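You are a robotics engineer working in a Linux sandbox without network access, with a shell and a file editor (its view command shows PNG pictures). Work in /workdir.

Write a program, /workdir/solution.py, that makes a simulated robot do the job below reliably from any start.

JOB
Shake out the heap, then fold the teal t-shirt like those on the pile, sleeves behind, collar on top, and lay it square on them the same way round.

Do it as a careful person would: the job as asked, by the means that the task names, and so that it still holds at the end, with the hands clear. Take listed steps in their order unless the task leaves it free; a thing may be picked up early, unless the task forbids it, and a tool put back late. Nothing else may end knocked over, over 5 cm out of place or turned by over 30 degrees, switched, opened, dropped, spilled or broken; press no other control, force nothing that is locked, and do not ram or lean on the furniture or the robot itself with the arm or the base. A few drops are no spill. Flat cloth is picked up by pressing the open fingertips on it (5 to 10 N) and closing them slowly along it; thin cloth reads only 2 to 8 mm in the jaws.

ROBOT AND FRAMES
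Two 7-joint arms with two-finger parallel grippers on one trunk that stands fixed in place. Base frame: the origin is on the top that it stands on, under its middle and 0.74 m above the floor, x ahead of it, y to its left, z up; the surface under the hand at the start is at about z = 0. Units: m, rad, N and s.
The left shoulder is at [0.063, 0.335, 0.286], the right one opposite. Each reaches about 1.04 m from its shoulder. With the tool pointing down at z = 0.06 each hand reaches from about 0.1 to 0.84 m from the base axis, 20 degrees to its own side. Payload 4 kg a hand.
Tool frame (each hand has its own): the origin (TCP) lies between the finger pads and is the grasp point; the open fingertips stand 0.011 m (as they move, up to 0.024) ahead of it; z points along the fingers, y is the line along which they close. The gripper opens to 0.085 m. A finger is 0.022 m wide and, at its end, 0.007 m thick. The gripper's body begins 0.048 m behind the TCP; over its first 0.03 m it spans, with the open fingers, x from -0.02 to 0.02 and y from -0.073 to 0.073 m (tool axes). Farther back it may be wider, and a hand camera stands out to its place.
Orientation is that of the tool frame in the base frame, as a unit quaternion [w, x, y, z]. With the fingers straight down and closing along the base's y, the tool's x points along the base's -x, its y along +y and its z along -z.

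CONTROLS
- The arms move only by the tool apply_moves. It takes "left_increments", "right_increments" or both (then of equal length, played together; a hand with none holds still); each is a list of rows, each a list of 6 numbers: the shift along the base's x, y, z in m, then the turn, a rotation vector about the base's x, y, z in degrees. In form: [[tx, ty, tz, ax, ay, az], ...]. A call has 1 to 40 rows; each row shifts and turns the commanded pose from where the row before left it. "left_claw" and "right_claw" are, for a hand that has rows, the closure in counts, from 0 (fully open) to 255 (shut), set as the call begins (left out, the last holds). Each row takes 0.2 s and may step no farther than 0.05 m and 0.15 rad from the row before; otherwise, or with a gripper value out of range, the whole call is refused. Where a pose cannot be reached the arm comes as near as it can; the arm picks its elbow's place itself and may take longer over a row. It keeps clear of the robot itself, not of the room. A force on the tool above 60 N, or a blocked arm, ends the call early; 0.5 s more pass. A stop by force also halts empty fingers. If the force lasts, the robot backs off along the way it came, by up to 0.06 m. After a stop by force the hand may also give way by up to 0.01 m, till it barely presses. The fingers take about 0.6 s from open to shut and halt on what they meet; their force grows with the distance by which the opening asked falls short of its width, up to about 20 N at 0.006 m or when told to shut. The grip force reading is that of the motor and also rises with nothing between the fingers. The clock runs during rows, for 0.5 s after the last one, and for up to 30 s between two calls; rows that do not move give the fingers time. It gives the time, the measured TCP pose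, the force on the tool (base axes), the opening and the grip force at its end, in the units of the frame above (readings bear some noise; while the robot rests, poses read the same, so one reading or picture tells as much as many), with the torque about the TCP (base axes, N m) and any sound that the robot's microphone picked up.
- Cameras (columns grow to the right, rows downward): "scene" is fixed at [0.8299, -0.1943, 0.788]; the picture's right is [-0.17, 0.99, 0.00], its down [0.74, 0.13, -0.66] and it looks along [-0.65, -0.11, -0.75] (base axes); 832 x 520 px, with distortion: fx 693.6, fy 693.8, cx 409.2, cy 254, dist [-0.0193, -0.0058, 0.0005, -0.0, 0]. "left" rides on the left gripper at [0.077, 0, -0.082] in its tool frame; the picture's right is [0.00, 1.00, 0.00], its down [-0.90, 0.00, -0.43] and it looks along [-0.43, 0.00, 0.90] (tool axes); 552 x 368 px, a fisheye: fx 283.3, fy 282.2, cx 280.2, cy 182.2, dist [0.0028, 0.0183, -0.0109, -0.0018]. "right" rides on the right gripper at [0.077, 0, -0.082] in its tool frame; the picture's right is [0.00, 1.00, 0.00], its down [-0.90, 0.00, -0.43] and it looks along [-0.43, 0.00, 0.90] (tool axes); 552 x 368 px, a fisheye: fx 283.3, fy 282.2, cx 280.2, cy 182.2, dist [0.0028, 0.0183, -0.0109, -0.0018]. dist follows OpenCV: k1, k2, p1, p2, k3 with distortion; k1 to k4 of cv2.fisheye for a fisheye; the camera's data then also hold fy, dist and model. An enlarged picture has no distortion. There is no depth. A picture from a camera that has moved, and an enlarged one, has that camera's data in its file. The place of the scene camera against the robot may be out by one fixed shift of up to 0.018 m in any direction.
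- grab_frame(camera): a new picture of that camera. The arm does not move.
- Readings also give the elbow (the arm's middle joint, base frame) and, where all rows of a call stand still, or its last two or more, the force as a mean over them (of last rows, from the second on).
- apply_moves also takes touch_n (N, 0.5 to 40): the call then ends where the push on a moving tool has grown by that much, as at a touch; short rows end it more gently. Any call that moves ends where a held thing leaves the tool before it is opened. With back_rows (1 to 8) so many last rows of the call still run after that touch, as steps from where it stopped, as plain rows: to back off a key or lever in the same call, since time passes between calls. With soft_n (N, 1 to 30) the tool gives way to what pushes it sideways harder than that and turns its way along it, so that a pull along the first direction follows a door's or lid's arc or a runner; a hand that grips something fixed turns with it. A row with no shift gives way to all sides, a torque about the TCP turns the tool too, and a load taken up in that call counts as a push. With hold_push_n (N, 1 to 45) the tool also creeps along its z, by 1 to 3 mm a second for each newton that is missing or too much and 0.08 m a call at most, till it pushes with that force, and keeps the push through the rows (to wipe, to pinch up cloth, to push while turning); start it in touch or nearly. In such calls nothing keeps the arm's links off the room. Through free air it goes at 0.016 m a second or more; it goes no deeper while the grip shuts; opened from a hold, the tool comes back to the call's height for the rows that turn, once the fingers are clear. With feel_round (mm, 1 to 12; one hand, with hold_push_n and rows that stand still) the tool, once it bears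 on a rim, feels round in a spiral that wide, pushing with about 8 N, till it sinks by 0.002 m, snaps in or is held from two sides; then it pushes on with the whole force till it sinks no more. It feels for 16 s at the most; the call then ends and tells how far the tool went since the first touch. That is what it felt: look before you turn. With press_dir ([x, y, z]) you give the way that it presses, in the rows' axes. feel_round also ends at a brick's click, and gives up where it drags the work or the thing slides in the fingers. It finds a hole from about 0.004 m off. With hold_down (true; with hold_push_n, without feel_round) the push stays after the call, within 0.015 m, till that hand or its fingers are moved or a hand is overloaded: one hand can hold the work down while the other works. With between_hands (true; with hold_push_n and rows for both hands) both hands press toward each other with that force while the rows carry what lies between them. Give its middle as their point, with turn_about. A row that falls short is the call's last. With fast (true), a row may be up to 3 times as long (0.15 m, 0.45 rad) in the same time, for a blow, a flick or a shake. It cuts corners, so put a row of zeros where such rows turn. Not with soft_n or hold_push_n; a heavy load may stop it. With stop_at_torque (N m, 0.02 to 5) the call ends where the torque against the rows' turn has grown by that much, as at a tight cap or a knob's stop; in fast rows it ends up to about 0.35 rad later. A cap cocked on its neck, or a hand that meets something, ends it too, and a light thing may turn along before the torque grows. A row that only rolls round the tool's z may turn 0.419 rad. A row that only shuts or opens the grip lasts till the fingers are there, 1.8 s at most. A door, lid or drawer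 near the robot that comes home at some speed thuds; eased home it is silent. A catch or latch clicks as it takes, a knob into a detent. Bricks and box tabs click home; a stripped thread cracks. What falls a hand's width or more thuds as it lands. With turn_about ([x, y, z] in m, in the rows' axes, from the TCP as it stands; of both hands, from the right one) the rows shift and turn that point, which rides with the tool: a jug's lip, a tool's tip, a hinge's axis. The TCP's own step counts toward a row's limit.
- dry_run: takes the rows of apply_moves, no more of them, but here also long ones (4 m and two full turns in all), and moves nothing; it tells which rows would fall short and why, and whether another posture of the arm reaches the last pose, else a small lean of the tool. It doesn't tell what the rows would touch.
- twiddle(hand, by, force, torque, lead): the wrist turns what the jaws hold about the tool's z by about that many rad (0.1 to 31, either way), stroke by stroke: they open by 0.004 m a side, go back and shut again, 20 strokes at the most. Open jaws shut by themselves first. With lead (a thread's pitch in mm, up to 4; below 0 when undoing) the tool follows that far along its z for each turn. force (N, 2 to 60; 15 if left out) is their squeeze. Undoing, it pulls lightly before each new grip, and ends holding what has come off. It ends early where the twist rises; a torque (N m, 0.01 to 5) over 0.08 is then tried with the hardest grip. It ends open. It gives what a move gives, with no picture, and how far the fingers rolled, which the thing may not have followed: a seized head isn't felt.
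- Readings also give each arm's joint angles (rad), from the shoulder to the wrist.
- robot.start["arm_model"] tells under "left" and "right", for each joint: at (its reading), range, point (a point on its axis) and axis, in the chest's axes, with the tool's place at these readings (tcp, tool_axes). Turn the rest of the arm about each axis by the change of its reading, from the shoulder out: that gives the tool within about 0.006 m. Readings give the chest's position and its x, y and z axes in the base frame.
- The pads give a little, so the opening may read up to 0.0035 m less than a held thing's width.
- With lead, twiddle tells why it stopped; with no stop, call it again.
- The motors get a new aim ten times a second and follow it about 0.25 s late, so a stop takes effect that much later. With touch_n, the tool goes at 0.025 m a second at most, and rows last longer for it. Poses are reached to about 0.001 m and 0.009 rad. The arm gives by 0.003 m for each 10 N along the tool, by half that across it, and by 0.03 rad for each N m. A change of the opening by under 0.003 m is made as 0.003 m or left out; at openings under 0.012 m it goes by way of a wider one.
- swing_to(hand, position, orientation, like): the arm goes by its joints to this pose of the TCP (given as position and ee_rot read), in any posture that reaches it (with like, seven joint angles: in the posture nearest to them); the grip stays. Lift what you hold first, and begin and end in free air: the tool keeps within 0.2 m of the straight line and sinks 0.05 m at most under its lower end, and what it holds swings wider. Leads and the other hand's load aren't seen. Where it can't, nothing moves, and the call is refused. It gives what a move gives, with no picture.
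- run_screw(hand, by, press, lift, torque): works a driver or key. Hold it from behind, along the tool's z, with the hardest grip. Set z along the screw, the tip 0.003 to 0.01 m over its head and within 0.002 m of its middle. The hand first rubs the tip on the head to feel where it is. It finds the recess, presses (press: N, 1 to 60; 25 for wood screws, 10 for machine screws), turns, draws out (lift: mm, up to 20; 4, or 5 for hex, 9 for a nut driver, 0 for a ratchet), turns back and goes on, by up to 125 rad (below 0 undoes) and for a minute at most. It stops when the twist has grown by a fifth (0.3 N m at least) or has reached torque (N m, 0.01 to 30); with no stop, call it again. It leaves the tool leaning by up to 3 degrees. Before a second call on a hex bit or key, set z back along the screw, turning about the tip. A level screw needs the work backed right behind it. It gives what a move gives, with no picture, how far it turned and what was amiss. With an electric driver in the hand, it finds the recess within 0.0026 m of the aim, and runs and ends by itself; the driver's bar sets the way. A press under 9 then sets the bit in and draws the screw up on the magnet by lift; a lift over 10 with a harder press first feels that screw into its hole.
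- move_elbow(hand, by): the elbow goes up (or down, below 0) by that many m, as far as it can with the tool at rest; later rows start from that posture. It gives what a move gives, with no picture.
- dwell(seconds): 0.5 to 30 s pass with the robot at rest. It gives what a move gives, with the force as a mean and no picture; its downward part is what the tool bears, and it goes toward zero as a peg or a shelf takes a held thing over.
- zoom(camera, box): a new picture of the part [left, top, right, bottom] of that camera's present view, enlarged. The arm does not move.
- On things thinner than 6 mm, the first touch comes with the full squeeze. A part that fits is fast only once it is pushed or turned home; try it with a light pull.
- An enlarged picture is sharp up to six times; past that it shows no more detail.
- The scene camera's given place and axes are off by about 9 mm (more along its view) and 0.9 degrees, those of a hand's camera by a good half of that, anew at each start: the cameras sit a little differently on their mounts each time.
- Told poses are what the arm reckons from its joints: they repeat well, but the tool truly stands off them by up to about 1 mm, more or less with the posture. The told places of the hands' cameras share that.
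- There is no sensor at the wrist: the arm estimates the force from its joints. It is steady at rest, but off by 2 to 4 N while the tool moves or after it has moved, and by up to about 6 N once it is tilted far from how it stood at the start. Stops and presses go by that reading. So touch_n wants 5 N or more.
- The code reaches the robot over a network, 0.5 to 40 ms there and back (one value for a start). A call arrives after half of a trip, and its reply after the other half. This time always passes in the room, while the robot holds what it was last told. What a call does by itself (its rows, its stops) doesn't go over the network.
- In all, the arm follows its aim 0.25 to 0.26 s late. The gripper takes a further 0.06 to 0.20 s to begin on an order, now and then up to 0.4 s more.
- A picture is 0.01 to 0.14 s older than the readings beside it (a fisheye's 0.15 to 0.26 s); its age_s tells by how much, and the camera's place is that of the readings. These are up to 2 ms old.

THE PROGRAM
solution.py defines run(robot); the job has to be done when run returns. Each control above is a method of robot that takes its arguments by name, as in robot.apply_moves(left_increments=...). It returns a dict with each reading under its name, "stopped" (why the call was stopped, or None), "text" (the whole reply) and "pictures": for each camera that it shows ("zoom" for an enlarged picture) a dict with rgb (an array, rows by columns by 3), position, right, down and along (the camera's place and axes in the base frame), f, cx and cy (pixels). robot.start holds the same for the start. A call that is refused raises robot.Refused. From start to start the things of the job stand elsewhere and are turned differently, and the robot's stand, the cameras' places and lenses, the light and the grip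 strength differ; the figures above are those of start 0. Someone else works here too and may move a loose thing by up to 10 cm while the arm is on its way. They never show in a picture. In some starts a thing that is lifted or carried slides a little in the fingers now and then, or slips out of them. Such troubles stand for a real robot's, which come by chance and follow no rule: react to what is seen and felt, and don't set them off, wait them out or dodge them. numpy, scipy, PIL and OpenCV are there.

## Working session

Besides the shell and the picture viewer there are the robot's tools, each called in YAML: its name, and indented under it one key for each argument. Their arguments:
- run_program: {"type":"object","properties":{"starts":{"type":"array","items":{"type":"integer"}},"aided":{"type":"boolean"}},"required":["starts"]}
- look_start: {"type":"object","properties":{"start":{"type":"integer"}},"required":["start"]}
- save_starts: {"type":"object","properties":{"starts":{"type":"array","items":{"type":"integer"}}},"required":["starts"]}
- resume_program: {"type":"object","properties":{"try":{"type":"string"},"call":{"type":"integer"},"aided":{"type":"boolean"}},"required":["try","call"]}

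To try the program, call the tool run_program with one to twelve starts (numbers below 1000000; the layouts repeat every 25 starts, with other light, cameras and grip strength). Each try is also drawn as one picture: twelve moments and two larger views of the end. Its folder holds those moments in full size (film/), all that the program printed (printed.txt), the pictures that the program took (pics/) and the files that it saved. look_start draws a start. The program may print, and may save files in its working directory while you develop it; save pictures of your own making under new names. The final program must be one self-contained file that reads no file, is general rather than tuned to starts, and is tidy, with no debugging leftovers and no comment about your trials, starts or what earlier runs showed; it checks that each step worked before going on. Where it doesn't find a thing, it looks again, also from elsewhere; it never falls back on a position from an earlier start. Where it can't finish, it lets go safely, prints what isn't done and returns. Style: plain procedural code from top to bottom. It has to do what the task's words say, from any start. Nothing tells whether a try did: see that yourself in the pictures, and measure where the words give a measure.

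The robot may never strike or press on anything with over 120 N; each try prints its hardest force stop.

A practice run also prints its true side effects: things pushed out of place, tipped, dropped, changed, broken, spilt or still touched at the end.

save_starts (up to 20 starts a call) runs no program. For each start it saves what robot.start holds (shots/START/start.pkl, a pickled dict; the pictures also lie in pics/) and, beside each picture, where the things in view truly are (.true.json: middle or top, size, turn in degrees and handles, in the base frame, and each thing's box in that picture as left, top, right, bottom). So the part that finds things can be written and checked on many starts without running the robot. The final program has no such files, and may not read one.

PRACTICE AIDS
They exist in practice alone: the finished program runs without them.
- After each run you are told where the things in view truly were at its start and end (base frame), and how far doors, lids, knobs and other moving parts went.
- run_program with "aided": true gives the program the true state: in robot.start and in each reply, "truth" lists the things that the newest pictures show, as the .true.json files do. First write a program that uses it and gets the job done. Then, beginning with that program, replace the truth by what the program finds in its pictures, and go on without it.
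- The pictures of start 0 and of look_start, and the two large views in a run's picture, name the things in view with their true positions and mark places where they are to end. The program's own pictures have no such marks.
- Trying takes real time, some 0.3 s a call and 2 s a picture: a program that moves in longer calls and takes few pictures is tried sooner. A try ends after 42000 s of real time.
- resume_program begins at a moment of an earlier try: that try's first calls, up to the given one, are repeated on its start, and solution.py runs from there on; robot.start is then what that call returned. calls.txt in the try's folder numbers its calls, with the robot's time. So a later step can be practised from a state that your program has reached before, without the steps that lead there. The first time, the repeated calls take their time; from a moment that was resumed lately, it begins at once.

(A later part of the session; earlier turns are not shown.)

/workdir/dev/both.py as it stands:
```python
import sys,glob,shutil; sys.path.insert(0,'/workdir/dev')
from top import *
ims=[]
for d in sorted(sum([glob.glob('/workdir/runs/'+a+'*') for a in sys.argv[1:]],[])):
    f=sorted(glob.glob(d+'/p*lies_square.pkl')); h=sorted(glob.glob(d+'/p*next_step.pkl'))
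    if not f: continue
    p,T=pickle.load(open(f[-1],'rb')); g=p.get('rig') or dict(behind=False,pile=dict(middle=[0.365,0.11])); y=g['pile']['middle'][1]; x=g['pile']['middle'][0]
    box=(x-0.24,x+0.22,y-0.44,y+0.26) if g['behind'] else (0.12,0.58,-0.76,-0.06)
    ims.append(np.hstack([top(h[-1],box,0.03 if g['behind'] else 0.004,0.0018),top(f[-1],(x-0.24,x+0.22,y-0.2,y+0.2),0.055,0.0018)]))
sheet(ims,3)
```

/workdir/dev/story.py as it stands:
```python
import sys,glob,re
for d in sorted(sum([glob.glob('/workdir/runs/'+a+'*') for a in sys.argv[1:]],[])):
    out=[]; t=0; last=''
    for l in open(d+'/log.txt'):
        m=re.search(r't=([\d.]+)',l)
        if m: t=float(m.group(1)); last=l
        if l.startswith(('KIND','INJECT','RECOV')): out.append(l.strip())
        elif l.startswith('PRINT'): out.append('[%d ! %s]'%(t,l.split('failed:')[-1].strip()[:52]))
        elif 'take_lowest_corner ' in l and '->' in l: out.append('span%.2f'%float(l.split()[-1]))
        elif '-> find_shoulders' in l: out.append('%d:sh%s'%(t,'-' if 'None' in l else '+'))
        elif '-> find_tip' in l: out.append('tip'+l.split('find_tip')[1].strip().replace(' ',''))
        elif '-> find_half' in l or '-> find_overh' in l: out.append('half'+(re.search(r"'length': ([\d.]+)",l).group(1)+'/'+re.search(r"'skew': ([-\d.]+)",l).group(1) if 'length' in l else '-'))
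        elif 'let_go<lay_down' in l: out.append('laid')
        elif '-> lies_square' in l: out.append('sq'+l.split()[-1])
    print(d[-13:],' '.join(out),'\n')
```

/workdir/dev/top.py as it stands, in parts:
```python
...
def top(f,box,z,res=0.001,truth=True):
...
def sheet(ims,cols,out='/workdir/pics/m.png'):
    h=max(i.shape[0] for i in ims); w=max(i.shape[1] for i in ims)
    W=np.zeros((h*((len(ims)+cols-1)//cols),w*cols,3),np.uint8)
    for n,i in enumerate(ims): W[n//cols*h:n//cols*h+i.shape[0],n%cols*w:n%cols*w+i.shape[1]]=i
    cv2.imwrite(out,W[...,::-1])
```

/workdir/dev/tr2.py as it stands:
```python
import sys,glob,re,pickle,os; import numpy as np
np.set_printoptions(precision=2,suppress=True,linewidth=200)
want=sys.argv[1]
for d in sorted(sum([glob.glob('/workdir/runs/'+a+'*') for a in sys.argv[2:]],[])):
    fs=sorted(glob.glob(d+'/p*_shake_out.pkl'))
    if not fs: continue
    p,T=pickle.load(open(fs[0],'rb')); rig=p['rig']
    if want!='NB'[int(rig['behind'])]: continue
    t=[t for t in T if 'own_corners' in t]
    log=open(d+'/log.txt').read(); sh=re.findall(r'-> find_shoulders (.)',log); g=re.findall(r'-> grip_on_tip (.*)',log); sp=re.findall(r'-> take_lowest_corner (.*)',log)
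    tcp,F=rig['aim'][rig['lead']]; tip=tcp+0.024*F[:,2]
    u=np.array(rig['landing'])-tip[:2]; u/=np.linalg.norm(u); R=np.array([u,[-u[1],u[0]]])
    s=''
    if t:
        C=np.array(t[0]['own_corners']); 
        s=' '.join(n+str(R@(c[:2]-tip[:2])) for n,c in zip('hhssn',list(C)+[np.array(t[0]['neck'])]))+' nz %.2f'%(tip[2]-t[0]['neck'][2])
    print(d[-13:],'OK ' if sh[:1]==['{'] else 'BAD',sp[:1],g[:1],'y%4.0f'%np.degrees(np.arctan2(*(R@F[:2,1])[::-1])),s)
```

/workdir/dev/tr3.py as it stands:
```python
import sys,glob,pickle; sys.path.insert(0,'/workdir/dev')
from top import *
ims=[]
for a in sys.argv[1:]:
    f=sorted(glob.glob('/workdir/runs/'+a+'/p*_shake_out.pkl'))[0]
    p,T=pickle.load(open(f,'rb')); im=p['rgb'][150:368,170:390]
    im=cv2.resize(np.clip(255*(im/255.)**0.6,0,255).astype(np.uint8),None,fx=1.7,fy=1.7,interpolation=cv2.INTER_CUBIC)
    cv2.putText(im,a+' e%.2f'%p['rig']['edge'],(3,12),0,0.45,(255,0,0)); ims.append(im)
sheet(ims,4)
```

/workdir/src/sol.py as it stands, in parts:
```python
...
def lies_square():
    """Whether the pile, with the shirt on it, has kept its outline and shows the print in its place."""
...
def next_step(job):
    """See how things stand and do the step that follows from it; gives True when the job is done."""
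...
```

run_program:
  starts: [1202,1203,1206,1218,1227,1228,1231,1243,1252,1253,1268,1293]
  aided: true

```text
start 1202: the program ran to its end; ended at 213 s after 115 calls; force stops 0; side effects: none; picture: runs/030_start1202/film.png
truly, at the start (base frame, m): teal t-shirt middle [-0.188, 0.038, 0.041], its own corners (two of the hem, then the upper outer ends) [[-0.246, -0.038, 0.009], [-0.198, 0.06, 0.001], [-0.173, -0.099, 0.008], [-0.287, 0.03, 0.001]], the middle of its top edge [-0.088, 0.089, 0.004], 12% lying open
truly, at the end (base frame, m): teal t-shirt middle [-0.526, -0.256, 0.05], its own corners (two of the hem, then the upper outer ends) [[-0.374, -0.322, 0.041], [-0.454, -0.346, 0.043], [-0.463, -0.273, 0.04], [-0.524, -0.316, 0.049]], the middle of its top edge [-0.385, -0.383, 0.042], 30% lying open; folded teal t-shirt middle [-0.508, -0.271, 0.029], turned -135.0 degrees; folded teal t-shirt middle [-0.493, -0.281, 0.009], turned -137.0 degrees
The shirt lies folded on the pile.

start 1203: the program ran to its end; ended at 333 s after 174 calls; force stops 0; side effects: staff tee is still touched; picture: runs/030_start1203/film.png
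truly, at the start (base frame, m): teal t-shirt middle [-0.188, 0.038, 0.041], its own corners (two of the hem, then the upper outer ends) [[-0.246, -0.038, 0.009], [-0.198, 0.06, 0.001], [-0.173, -0.099, 0.008], [-0.287, 0.03, 0.001]], the middle of its top edge [-0.088, 0.089, 0.004], 12% lying open
truly, at the end (base frame, m): teal t-shirt middle [-0.291, 0.256, -0.13], its own corners (two of the hem, then the upper outer ends) [[-0.227, 0.343, -0.261], [-0.455, 0.302, -0.46], [-0.264, 0.269, -0.418], [-0.246, 0.175, 0.271]], the middle of its top edge [-0.323, 0.195, -0.063], 10% lying open; folded teal t-shirt middle [-0.526, -0.289, 0.029], turned -132.0 degrees; folded teal t-shirt middle [-0.51, -0.296, 0.009], turned -135.0 degrees
dev time limit

start 1206: the program ran to its end; ended at 214 s after 114 calls; force stops 0; side effects: none; picture: runs/030_start1206/film.png
truly, at the start (base frame, m): teal t-shirt middle [-0.188, 0.038, 0.041], its own corners (two of the hem, then the upper outer ends) [[-0.246, -0.038, 0.009], [-0.198, 0.06, 0.001], [-0.173, -0.099, 0.008], [-0.287, 0.03, 0.001]], the middle of its top edge [-0.088, 0.089, 0.004], 12% lying open
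truly, at the end (base frame, m): teal t-shirt middle [-0.522, -0.251, 0.051], its own corners (two of the hem, then the upper outer ends) [[-0.391, -0.334, 0.041], [-0.461, -0.361, 0.041], [-0.49, -0.257, 0.04], [-0.496, -0.316, 0.053]], the middle of its top edge [-0.393, -0.389, 0.045], 30% lying open; folded teal t-shirt middle [-0.499, -0.269, 0.029], turned -134.0 degrees; folded teal t-shirt middle [-0.484, -0.278, 0.009], turned -137.0 degrees
The shirt lies folded on the pile.

start 1218: the program ran to its end; ended at 208 s after 113 calls; force stops 0; side effects: none; picture: runs/030_start1218/film.png
truly, at the start (base frame, m): teal t-shirt middle [-0.188, 0.038, 0.041], its own corners (two of the hem, then the upper outer ends) [[-0.246, -0.038, 0.009], [-0.198, 0.06, 0.001], [-0.173, -0.099, 0.008], [-0.287, 0.03, 0.001]], the middle of its top edge [-0.088, 0.089, 0.004], 12% lying open
truly, at the end (base frame, m): teal t-shirt middle [-0.524, -0.252, 0.051], its own corners (two of the hem, then the upper outer ends) [[-0.368, -0.317, 0.041], [-0.457, -0.34, 0.045], [-0.464, -0.253, 0.04], [-0.497, -0.324, 0.048]], the middle of its top edge [-0.39, -0.399, 0.044], 30% lying open; folded teal t-shirt middle [-0.503, -0.267, 0.029], turned -133.0 degrees; folded teal t-shirt middle [-0.487, -0.275, 0.009], turned -136.0 degrees
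The shirt lies folded on the pile.

start 1227: the program ran to its end; ended at 330 s after 170 calls; force stops 0; side effects: staff tee is still touched; picture: runs/030_start1227/film.png
truly, at the start (base frame, m): teal t-shirt middle [-0.188, 0.038, 0.041], its own corners (two of the hem, then the upper outer ends) [[-0.246, -0.038, 0.009], [-0.198, 0.06, 0.001], [-0.173, -0.099, 0.008], [-0.287, 0.03, 0.001]], the middle of its top edge [-0.088, 0.089, 0.004], 12% lying open
truly, at the end (base frame, m): teal t-shirt middle [-0.291, -0.163, 0.272], its own corners (two of the hem, then the upper outer ends) [[-0.297, -0.238, 0.449], [-0.3, -0.198, 0.48], [-0.33, -0.226, 0.044], [-0.259, -0.225, 0.04]], the middle of its top edge [-0.253, -0.115, 0.017], 8% lying open; folded teal t-shirt middle [-0.493, -0.281, 0.009], turned -137.0 degrees; folded teal t-shirt middle [-0.508, -0.271, 0.029], turned -135.0 degrees
A step failed: the fingers got no hold
dev time limit

start 1228: the program ran to its end; ended at 220 s after 114 calls; force stops 0; side effects: none; picture: runs/030_start1228/film.png
truly, at the start (base frame, m): teal t-shirt middle [-0.188, 0.038, 0.041], its own corners (two of the hem, then the upper outer ends) [[-0.246, -0.038, 0.009], [-0.198, 0.06, 0.001], [-0.173, -0.099, 0.008], [-0.287, 0.03, 0.001]], the middle of its top edge [-0.088, 0.089, 0.004], 12% lying open
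truly, at the end (base frame, m): teal t-shirt middle [-0.548, -0.274, 0.052], its own corners (two of the hem, then the upper outer ends) [[-0.409, -0.336, 0.041], [-0.495, -0.38, 0.043], [-0.491, -0.269, 0.04], [-0.509, -0.32, 0.05]], the middle of its top edge [-0.408, -0.408, 0.041], 30% lying open; folded teal t-shirt middle [-0.526, -0.289, 0.029], turned -132.0 degrees; folded teal t-shirt middle [-0.51, -0.295, 0.009], turned -135.0 degrees
The shirt lies folded on the pile.

start 1231: the program ran to its end; ended at 215 s after 114 calls; force stops 0; side effects: none; picture: runs/030_start1231/film.png
truly, at the start (base frame, m): teal t-shirt middle [-0.188, 0.038, 0.041], its own corners (two of the hem, then the upper outer ends) [[-0.246, -0.038, 0.009], [-0.198, 0.06, 0.001], [-0.173, -0.099, 0.008], [-0.287, 0.03, 0.001]], the middle of its top edge [-0.088, 0.089, 0.004], 12% lying open
truly, at the end (base frame, m): teal t-shirt middle [-0.52, -0.25, 0.051], its own corners (two of the hem, then the upper outer ends) [[-0.369, -0.315, 0.041], [-0.447, -0.34, 0.047], [-0.457, -0.26, 0.04], [-0.505, -0.32, 0.048]], the middle of its top edge [-0.384, -0.388, 0.043], 29% lying open; folded teal t-shirt middle [-0.5, -0.27, 0.029], turned -134.0 degrees; folded teal t-shirt middle [-0.484, -0.278, 0.009], turned -136.0 degrees
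The shirt lies folded on the pile.

start 1243: the program ran to its end; ended at 278 s after 149 calls; force stops 0; side effects: none; picture: runs/030_start1243/film.png
truly, at the start (base frame, m): teal t-shirt middle [-0.188, 0.038, 0.041], its own corners (two of the hem, then the upper outer ends) [[-0.246, -0.038, 0.009], [-0.198, 0.06, 0.001], [-0.173, -0.099, 0.008], [-0.287, 0.03, 0.001]], the middle of its top edge [-0.088, 0.089, 0.004], 12% lying open
truly, at the end (base frame, m): teal t-shirt middle [-0.526, -0.252, 0.051], its own corners (two of the hem, then the upper outer ends) [[-0.357, -0.306, 0.041], [-0.462, -0.327, 0.049], [-0.47, -0.251, 0.04], [-0.495, -0.31, 0.049]], the middle of its top edge [-0.387, -0.385, 0.041], 30% lying open; folded teal t-shirt middle [-0.503, -0.267, 0.029], turned -133.0 degrees; folded teal t-shirt middle [-0.487, -0.275, 0.009], turned -136.0 degrees
The shirt lies folded on the pile.

start 1252: the program ran to its end; ended at 211 s after 114 calls; force stops 0; side effects: none; picture: runs/030_start1252/film.png
truly, at the start (base frame, m): teal t-shirt middle [-0.188, 0.038, 0.041], its own corners (two of the hem, then the upper outer ends) [[-0.246, -0.038, 0.009], [-0.198, 0.06, 0.001], [-0.173, -0.099, 0.008], [-0.287, 0.03, 0.001]], the middle of its top edge [-0.088, 0.089, 0.004], 12% lying open
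truly, at the end (base frame, m): teal t-shirt middle [-0.525, -0.258, 0.052], its own corners (two of the hem, then the upper outer ends) [[-0.376, -0.315, 0.041], [-0.475, -0.36, 0.047], [-0.459, -0.275, 0.045], [-0.512, -0.321, 0.052]], the middle of its top edge [-0.38, -0.394, 0.044], 30% lying open; folded teal t-shirt middle [-0.508, -0.273, 0.029], turned -134.0 degrees; folded teal t-shirt middle [-0.492, -0.281, 0.009], turned -137.0 degrees
The shirt lies folded on the pile.

start 1253: the program ran to its end; ended at 219 s after 114 calls; force stops 0; side effects: none; picture: runs/030_start1253/film.png
truly, at the start (base frame, m): teal t-shirt middle [-0.188, 0.038, 0.041], its own corners (two of the hem, then the upper outer ends) [[-0.246, -0.038, 0.009], [-0.198, 0.06, 0.001], [-0.173, -0.099, 0.008], [-0.287, 0.03, 0.001]], the middle of its top edge [-0.088, 0.089, 0.004], 12% lying open
truly, at the end (base frame, m): teal t-shirt middle [-0.548, -0.277, 0.051], its own corners (two of the hem, then the upper outer ends) [[-0.4, -0.348, 0.041], [-0.492, -0.405, 0.041], [-0.494, -0.275, 0.04], [-0.524, -0.356, 0.046]], the middle of its top edge [-0.414, -0.407, 0.042], 29% lying open; folded teal t-shirt middle [-0.526, -0.289, 0.029], turned -132.0 degrees; folded teal t-shirt middle [-0.51, -0.295, 0.009], turned -135.0 degrees
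The shirt lies folded on the pile.

start 1268: the program ran to its end; ended at 294 s after 150 calls; force stops 0; side effects: none; picture: runs/030_start1268/film.png
truly, at the start (base frame, m): teal t-shirt middle [-0.188, 0.038, 0.041], its own corners (two of the hem, then the upper outer ends) [[-0.246, -0.038, 0.009], [-0.198, 0.06, 0.001], [-0.173, -0.099, 0.008], [-0.287, 0.03, 0.001]], the middle of its top edge [-0.088, 0.089, 0.004], 12% lying open
truly, at the end (base frame, m): teal t-shirt middle [-0.521, -0.252, 0.05], its own corners (two of the hem, then the upper outer ends) [[-0.35, -0.307, 0.041], [-0.455, -0.375, 0.041], [-0.464, -0.245, 0.04], [-0.478, -0.305, 0.054]], the middle of its top edge [-0.389, -0.383, 0.047], 29% lying open; folded teal t-shirt middle [-0.503, -0.267, 0.029], turned -133.0 degrees; folded teal t-shirt middle [-0.487, -0.275, 0.009], turned -136.0 degrees
The shirt lies folded on the pile.

start 1293: the program ran to its end; ended at 333 s after 172 calls; force stops 0; side effects: staff tee is still touched; picture: runs/030_start1293/film.png
truly, at the start (base frame, m): teal t-shirt middle [-0.188, 0.038, 0.041], its own corners (two of the hem, then the upper outer ends) [[-0.246, -0.038, 0.009], [-0.198, 0.06, 0.001], [-0.173, -0.099, 0.008], [-0.287, 0.03, 0.001]], the middle of its top edge [-0.088, 0.089, 0.004], 12% lying open
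truly, at the end (base frame, m): teal t-shirt middle [-0.465, -0.248, 0.037], its own corners (two of the hem, then the upper outer ends) [[-0.704, -0.275, 0.033], [-0.327, -0.241, 0.039], [-0.207, 0.012, 0.008], [-0.58, -0.469, 0.001]], the middle of its top edge [-0.376, -0.21, 0.059], 46% lying open; folded teal t-shirt middle [-0.503, -0.267, 0.029], turned -133.0 degrees; folded teal t-shirt middle [-0.487, -0.275, 0.009], turned -136.0 degrees
dev time limit
```

```bash
cd /workdir/dev; python story.py 030; python tr2.py B 030; python tr3.py 030_start1202 030_start1203 030_start1206 030_start1218 030_start1227 030_start1228 030_start1231 030_start1243 030_start1252 030_start1253 030_start1268 030_start1293
```

```text
030_start1202 tip[0.23,-0.222] span0.71 132:sh+ half0.3551/0 sqTrue [212 ! PRINT The shirt lies folded on the pile.] 

030_start1203 tip[0.24,-0.222] span0.70 136:sh- tip[0.564,-0.582] laid span0.72 234:sh- tip[0.032,-0.016] span0.70 308:sh- tip[0.4,-0.336] [333 ! PRINT dev time limit] 

030_start1206 tip[0.232,-0.224] span0.72 134:sh+ half0.3488/0 sqTrue [214 ! PRINT The shirt lies folded on the pile.] 

030_start1218 tip[0.236,-0.222] span0.72 123:sh+ half0.3521/0 sqTrue [208 ! PRINT The shirt lies folded on the pile.] 

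030_start1227 tip[0.23,-0.222] span0.72 129:sh+ half0.3395/0 tip[0.386,-0.202] span0.56 laid [283 ! the fingers got no hold] tip[0.436,-0.11] [330 ! PRINT dev time limit] 

030_start1228 tip[0.236,-0.226] span0.72 135:sh+ half0.3609/0 sqTrue [220 ! PRINT The shirt lies folded on the pile.] 

030_start1231 tip[0.232,-0.222] span0.72 127:sh+ half0.3426/0 sqTrue [214 ! PRINT The shirt lies folded on the pile.] 

030_start1243 tip[0.234,-0.228] span0.69 131:sh- tip[0.02,-0.044] span0.72 199:sh+ half0.3537/0 sqTrue [278 ! PRINT The shirt lies folded on the pile.] 

030_start1252 tip[0.23,-0.224] span0.72 129:sh+ half0.3545/0 sqTrue [210 ! PRINT The shirt lies folded on the pile.] 

030_start1253 tip[0.236,-0.228] span0.69 131:sh+ half0.3523/0 sqTrue [218 ! PRINT The shirt lies folded on the pile.] 

030_start1268 tip[0.238,-0.226] span0.64 130:sh- tip[0.028,-0.05] span0.72 209:sh+ half0.3425/0 sqTrue [294 ! PRINT The shirt lies folded on the pile.] 

030_start1293 tip[0.234,-0.226] span0.69 131:sh- tip[0.566,-0.574] laid span0.72 235:sh- tip[0.448,-0.196] span0.72 304:sh+ [332 ! PRINT dev time limit] 

030_start1202 OK  ['0.7114'] ['[0.2491, -0.2337, 130]'] y -87 h[ 0.2  -0.04] h[0.01 0.06] s[ 0.02 -0.  ] s[0.11 0.04] n[-0.03 -0.07] nz 0.30
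030_start1203 BAD ['0.6959'] ['[0.258, -0.2351, 130]'] y -83 h[ 0.1  -0.04] h[0.07 0.03] s[ 0.01 -0.  ] s[ 0.16 -0.  ] n[-0.04 -0.08] nz 0.31
030_start1206 OK  ['0.7195'] ['[0.2509, -0.2352, 130]'] y -90 h[ 0.2 -0. ] h[ 0.06 -0.01] s[ 0.02 -0.  ] s[0.13 0.  ] n[-0.06 -0.05] nz 0.30
030_start1218 OK  ['0.7169'] ['[0.2548, -0.2339, 130]'] y -90 h[ 0.2  -0.04] h[0.06 0.  ] s[ 0.01 -0.  ] s[ 0.12 -0.  ] n[-0.05 -0.07] nz 0.30
030_start1227 OK  ['0.72'] ['[0.2487, -0.2337, 130]'] y -87 h[ 0.21 -0.05] h[-0.04  0.04] s[ 0.02 -0.  ] s[0.12 0.04] n[-0.04 -0.06] nz 0.31
030_start1228 OK  ['0.72'] ['[0.2546, -0.2383, 130]'] y -83 h[ 0.21 -0.06] h[-0.02  0.06] s[ 0.01 -0.  ] s[0.13 0.03] n[-0.04 -0.06] nz 0.30
030_start1231 OK  ['0.72'] ['[0.2508, -0.2337, 130]'] y -90 h[ 0.21 -0.06] h[-0.01  0.01] s[ 0.02 -0.  ] s[0.13 0.03] n[-0.04 -0.06] nz 0.30
030_start1243 BAD ['0.6937'] ['[0.2536, -0.2385, 130]'] y -92 h[ 0.18 -0.03] h[0.05 0.02] s[ 0.02 -0.  ] s[ 0.16 -0.02] n[-0.06 -0.04] nz 0.30
030_start1252 OK  ['0.72'] ['[0.2494, -0.2348, 130]'] y -88 h[ 0.23 -0.06] h[-0.05  0.04] s[ 0.01 -0.  ] s[0.12 0.04] n[-0.03 -0.07] nz 0.30
030_start1253 OK  ['0.6946'] ['[0.2557, -0.2386, 130]'] y -83 h[ 0.18 -0.04] h[0.03 0.01] s[ 0.02 -0.  ] s[0.11 0.04] n[-0.04 -0.06] nz 0.30
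030_start1268 BAD ['0.64'] ['[0.2574, -0.2374, 130]'] y -92 h[0.06 0.  ] h[0.05 0.  ] s[ 0.01 -0.01] s[0.12 0.04] n[-0.05 -0.07] nz 0.30
030_start1293 BAD ['0.6947'] ['[0.2529, -0.2374, 130]'] y -92 h[ 0.15 -0.03] h[0.02 0.05] s[ 0.01 -0.01] s[ 0.15 -0.01] n[-0.06 -0.05] nz 0.30
```

View /workdir/pics/m.png

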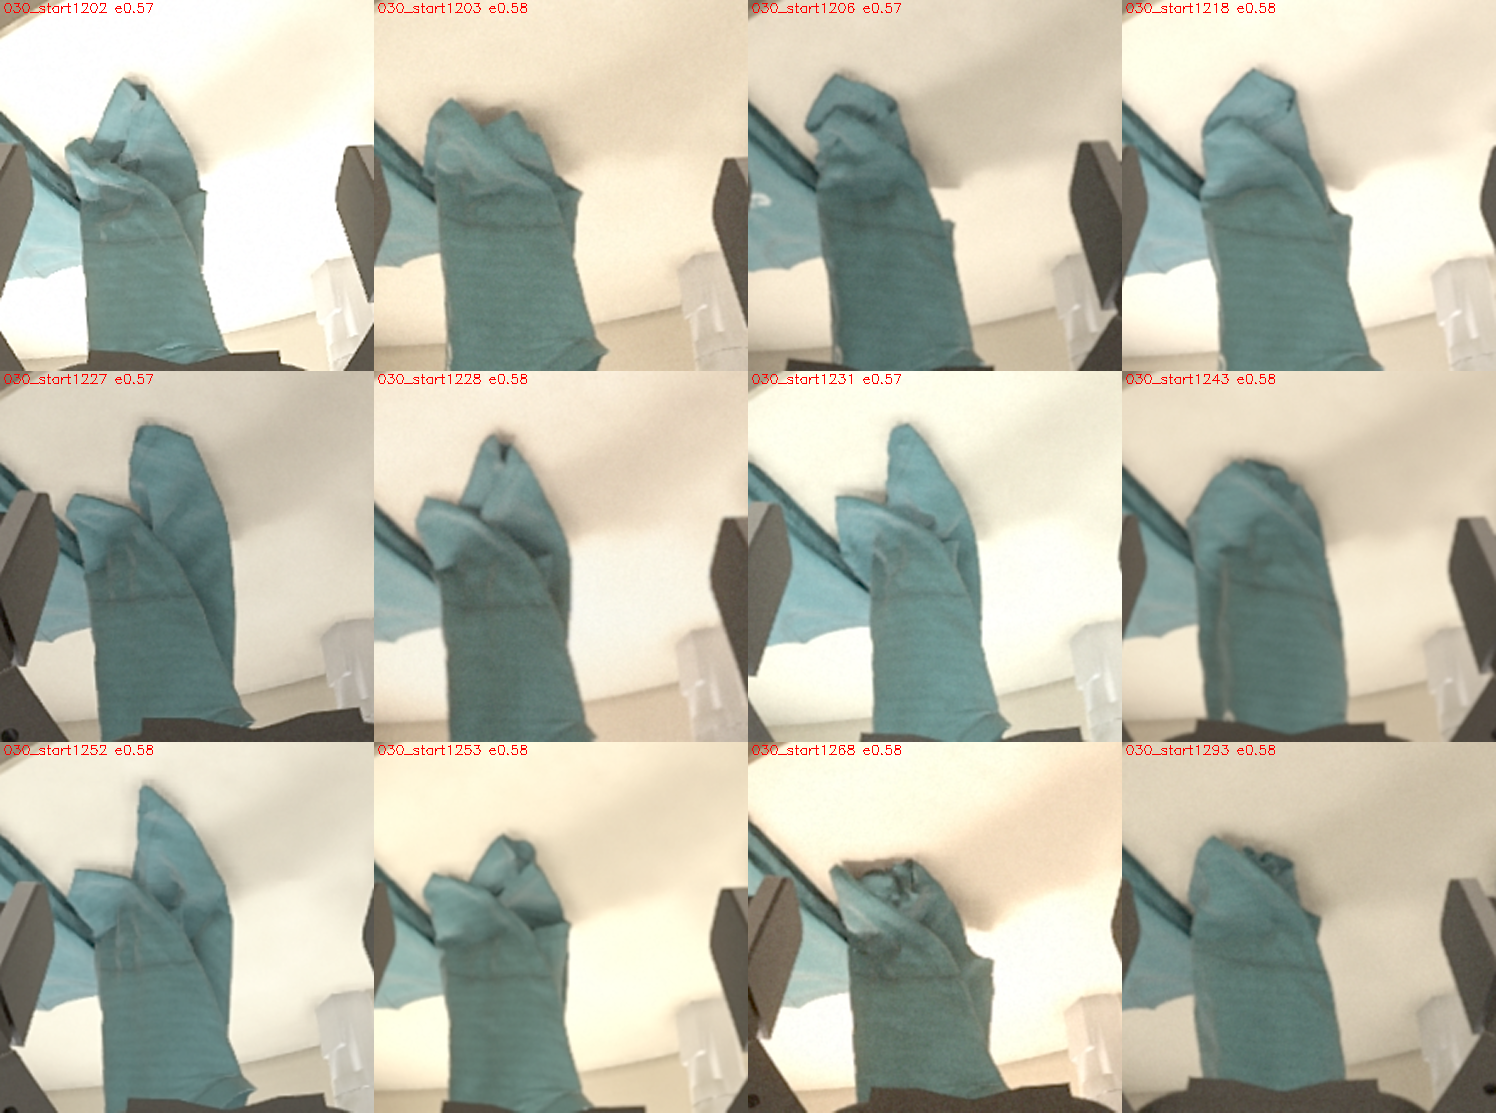

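```bash
cd /workdir/dev; cat sq.py | head -30; python sq.py 030; cat edges.py | head -30; python both.py 030
```

```text
import sys,glob,pickle,re,numpy as np
from mock import load
m=load('/workdir/src/sol.py'); np.set_printoptions(precision=0,suppress=True)
for d in sorted(sum([glob.glob('/workdir/runs/'+a+'*') for a in sys.argv[1:]],[])):
    f=sorted(glob.glob(d+'/p*lies_square.pkl'))
    if not f: continue
    p,T=pickle.load(open(f[-1],'rb')); m.rig.update(p['rig']); pile=m.rig['pile']; now=m.find_pile(p,pile['top']+0.015)
    if not now: print(d[-12:],None); continue
    A=m.axes(pile['yaw']); sh=A@(now['middle']-pile['middle']); ds=np.array([now['length']-pile['length'],now['width']-pile['width']])/2
    print(d[-12:],'BT'[int(not m.rig['behind'])],'collar/right',1000*(ds-sh),'fold/left',1000*(ds+sh),'print',1000*A@(now['print']-pile['print']).mean(0),'turn %.1f'%(now['slant']+now['yaw']-pile['slant']-pile['yaw']))
30_start1202 B collar/right [6. 6.] fold/left [12.  8.] print [3. 1.] turn 1.2
30_start1206 B collar/right [-4.  6.] fold/left [15. 11.] print [11.  3.] turn -1.7
30_start1218 B collar/right [7. 4.] fold/left [19.  9.] print [ 8. 12.] turn -2.0
30_start1228 B collar/right [9. 8.] fold/left [13. 10.] print [2. 1.] turn -0.1
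30_start1231 B collar/right [-0.  6.] fold/left [16.  7.] print [16.  2.] turn 1.1
30_start1243 B collar/right [4. 6.] fold/left [13. 14.] print [6. 6.] turn 0.4
30_start1252 B collar/right [9. 7.] fold/left [11.  9.] print [2. 0.] turn -0.4
30_start1253 B collar/right [-5.  3.] fold/left [14. 13.] print [15.  3.] turn -2.2
30_start1268 B collar/right [-7.  7.] fold/left [14. 10.] print [16.  1.] turn -0.9
"""true outline of the final against the pile's top shirt: mm by which each edge stands out (+) or falls short (-)"""
import sys,glob,pickle,re,numpy as np
from l1 import RZ
rows=[]
for d in sorted(sum([glob.glob('/workdir/runs/'+a+'*') for a in sys.argv[1:]],[])):
    f=sorted(glob.glob(d+'/p*lies_square.pkl'))
    if not f: continue
    p,T=pickle.load(open(f[-1],'rb')); s=[t for t in T if 'neck' in t][0]
    for g in sorted(glob.glob(d+'/p*.pkl'))[::-1]:
        if any('folded' in t['name'] and t['centre'][2]>0.02 for t in T): break
        T=pickle.load(open(g,'rb'))[1]
    P=max([t for t in T if 'size' in t and 'folded' in t['name']],key=lambda t:t['centre'][2])
    R=RZ(P['yaw']-90)[:2,:2]; loc=lambda q:(np.array(q)[...,:2]-P['centre'][:2])@R
    c=loc(s['corners']); L,W=max(P['size'][:2])/2,min(P['size'][:2])/2
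    e=[-c[c[:,0]<0,0].mean()-L,c[c[:,0]>0,0].mean()-L,-c[c[:,1]<0,1].mean()-W,c[c[:,1]>0,1].mean()-W]
    a=c[c[:,0]>0].mean(0)-c[c[:,0]<0].mean(0); log=open(d+'/log.txt').read(); m=eval(re.findall(r'-> find_(?:half_fold|overhang) (\{.*)',log)[-1])
    rows.append(e); print(d[-12:],'collar %3d fold %3d right %3d left %3d'%tuple(1000*np.array(e)),'yaw %4.1f top %.3f neck'%(np.degrees(np.arctan2(a[1],a[0])),s['top_z']),np.round(1000*loc(s['neck'])),'half %d %.3f'%(1000*m['length'],m['skew']),re.findall(r'-> lies_square (.*)',log))
print(np.round(1000*np.mean(rows,0)),np.round(1000*np.std(rows,0)),P['size'],{k:v for k,v in s.items() if k not in('corners','own_corners')})
```

View /workdir/pics/m.png

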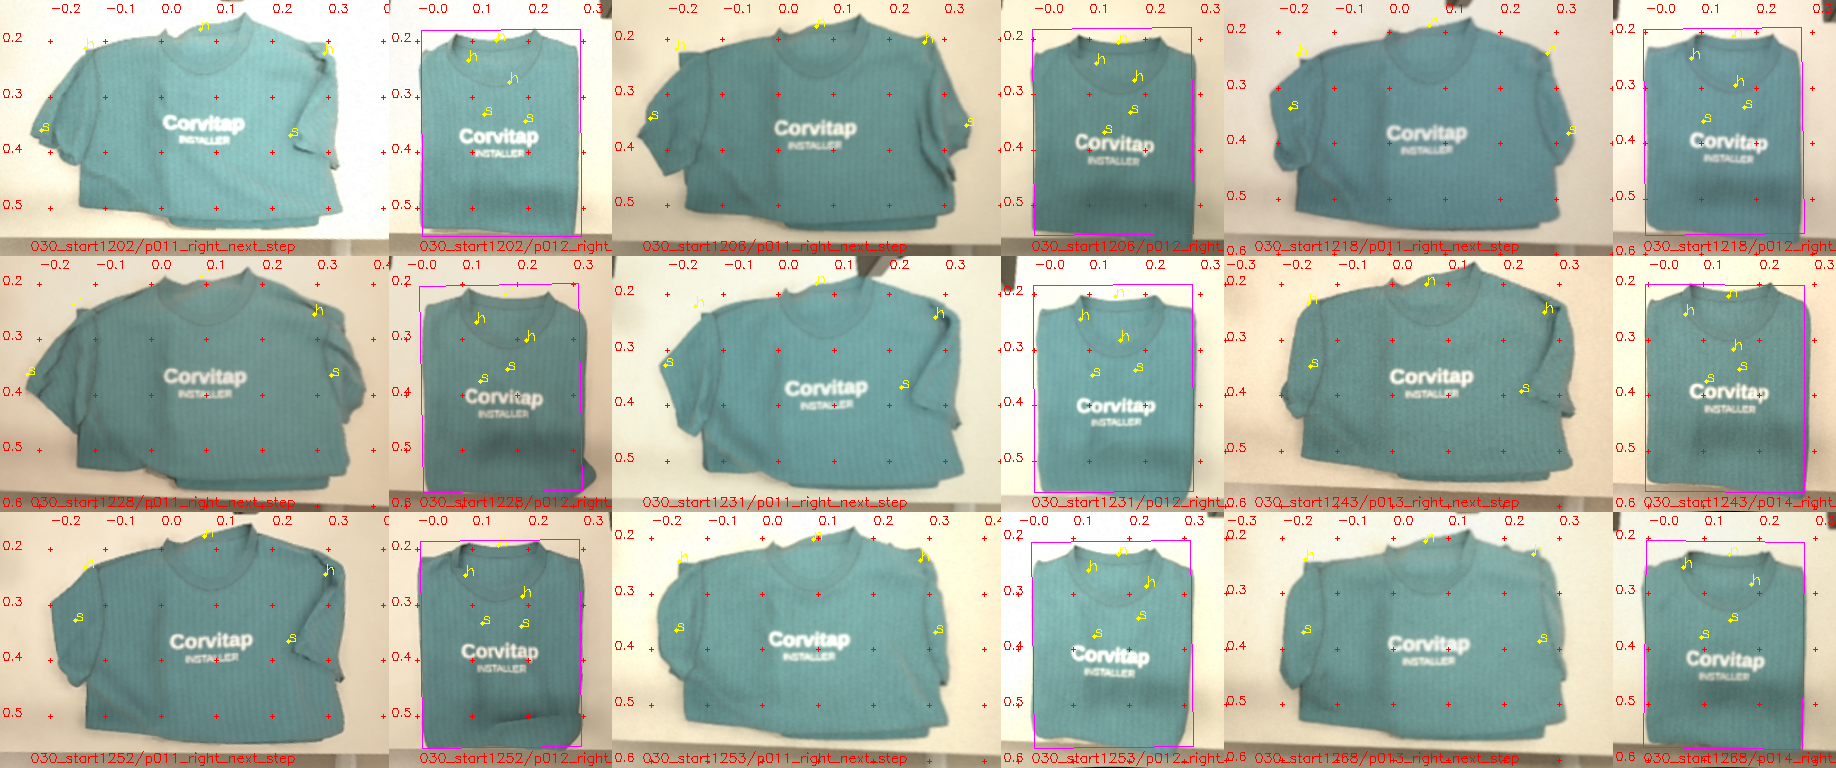

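```bash
cd /workdir/dev; python edges.py 030 | cut -c1-330; python edges.py 024 025 | tail -1 | cut -c1-60; python edges.py 027 | tail -1| cut -c1-60; python - <<'E'
from top import *
import glob
ims=[]
for s in (1228,1252,1202):
    ims.append(top(sorted(glob.glob(f'/workdir/runs/030_start{s}/p*lies_square.pkl'))[0],(0.17,0.62,-0.05,0.38),0.05,0.0008))
for s in (1228,1252,1202):
    ims.append(top(sorted(glob.glob(f'/workdir/runs/030_start{s}/p*next_step.pkl'))[-1],(0.15,0.6,-0.28,0.42),0.04,0.0013))
sheet(ims,3)
E
for s in 1228 1252 1202 1206; do grep -E "fold_onto_pile<|find_overhang" ../runs/030_start$s/log.txt | head -2 | sed -e 's/q\[[^]]*\]//g' -e 's/F\[[^]]*\]//g'; done
```

```text
30_start1202 collar -37 fold   2 right  -8 left  -8 yaw -0.8 top 0.079 neck [-167.   -8.] half 355 0.000 ['True']
30_start1206 collar -47 fold   3 right  -3 left  -3 yaw -2.0 top 0.081 neck [-160.   13.] half 348 0.000 ['True']
30_start1218 collar -35 fold   1 right  -6 left  -8 yaw -1.0 top 0.080 neck [-172.   19.] half 352 0.000 ['True']
30_start1228 collar -41 fold -15 right  -7 left   8 yaw  1.4 top 0.091 neck [-168.   10.] half 360 0.000 ['True']
30_start1231 collar -42 fold   4 right  -6 left -18 yaw -1.7 top 0.088 neck [-166.    4.] half 342 0.000 ['True']
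30_start1243 collar -39 fold   4 right  -9 left  -7 yaw -1.0 top 0.082 neck [-165.    7.] half 353 0.000 ['True']
30_start1252 collar -32 fold -11 right  -5 left  -6 yaw -0.4 top 0.107 neck [-177.   -2.] half 354 0.000 ['True']
30_start1253 collar -47 fold  -1 right -13 left  -5 yaw -3.7 top 0.091 neck [-162.   13.] half 352 0.000 ['True']
30_start1268 collar -43 fold  -2 right  -3 left  -4 yaw -0.3 top 0.084 neck [-163.    7.] half 342 0.000 ['True']
[-41.  -1.  -7.  -6.] [5. 7. 3. 7.] [0.286, 0.372, 0.02] {'name': 'teal t-shirt', 'centre': [0.415, 0.137, 0.05], 'top_z': 0.084, 'lies_open': 0.29, 'neck': [0.229, 0.145, 0.047]}
[-34. -14. -18.  -6.] [5. 7. 7. 7.] [0.286, 0.372, 0.02] {'n
[-27. -16.  -6. -13.] [4. 5. 5. 4.] [0.286, 0.372, 0.02] {'n
  -> find_overhang {'fold': [0.5279, 0.1051], 'yaw': 2.5181, 'skew': 0, 'length': 0.3609}
[3910s t=200.2 c101]  fold_onto_pile<next_step | l [0.539 0.1   0.534]  g7.6/6  | r [0.285 0.115 0.539]  g7.3/11 
  -> find_overhang {'fold': [0.5236, 0.1065], 'yaw': 3.3409, 'skew': 0, 'length': 0.3545}
[3561s t=188.9 c101]  fold_onto_pile<next_step | l [0.522 0.082 0.535]  g6.1/19  | r [0.259 0.1   0.542]  g7.2/19 
  -> find_overhang {'fold': [0.5133, 0.0966], 'yaw': 0.8431, 'skew': 0, 'length': 0.3551}
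[3746s t=192.9 c102]  fold_onto_pile<next_step | l [0.515 0.081 0.534]  g6.3/19  | r [0.253 0.096 0.538]  g6.3/24 
  -> find_overhang {'fold': [0.5143, 0.0725], 'yaw': 2.5938, 'skew': 0, 'length': 0.3488}
[3878s t=193.7 c101]  fold_onto_pile<next_step | l [0.517 0.075 0.534]  g5.8/34  | r [0.25  0.088 0.54 ]  g6.4/27 
```

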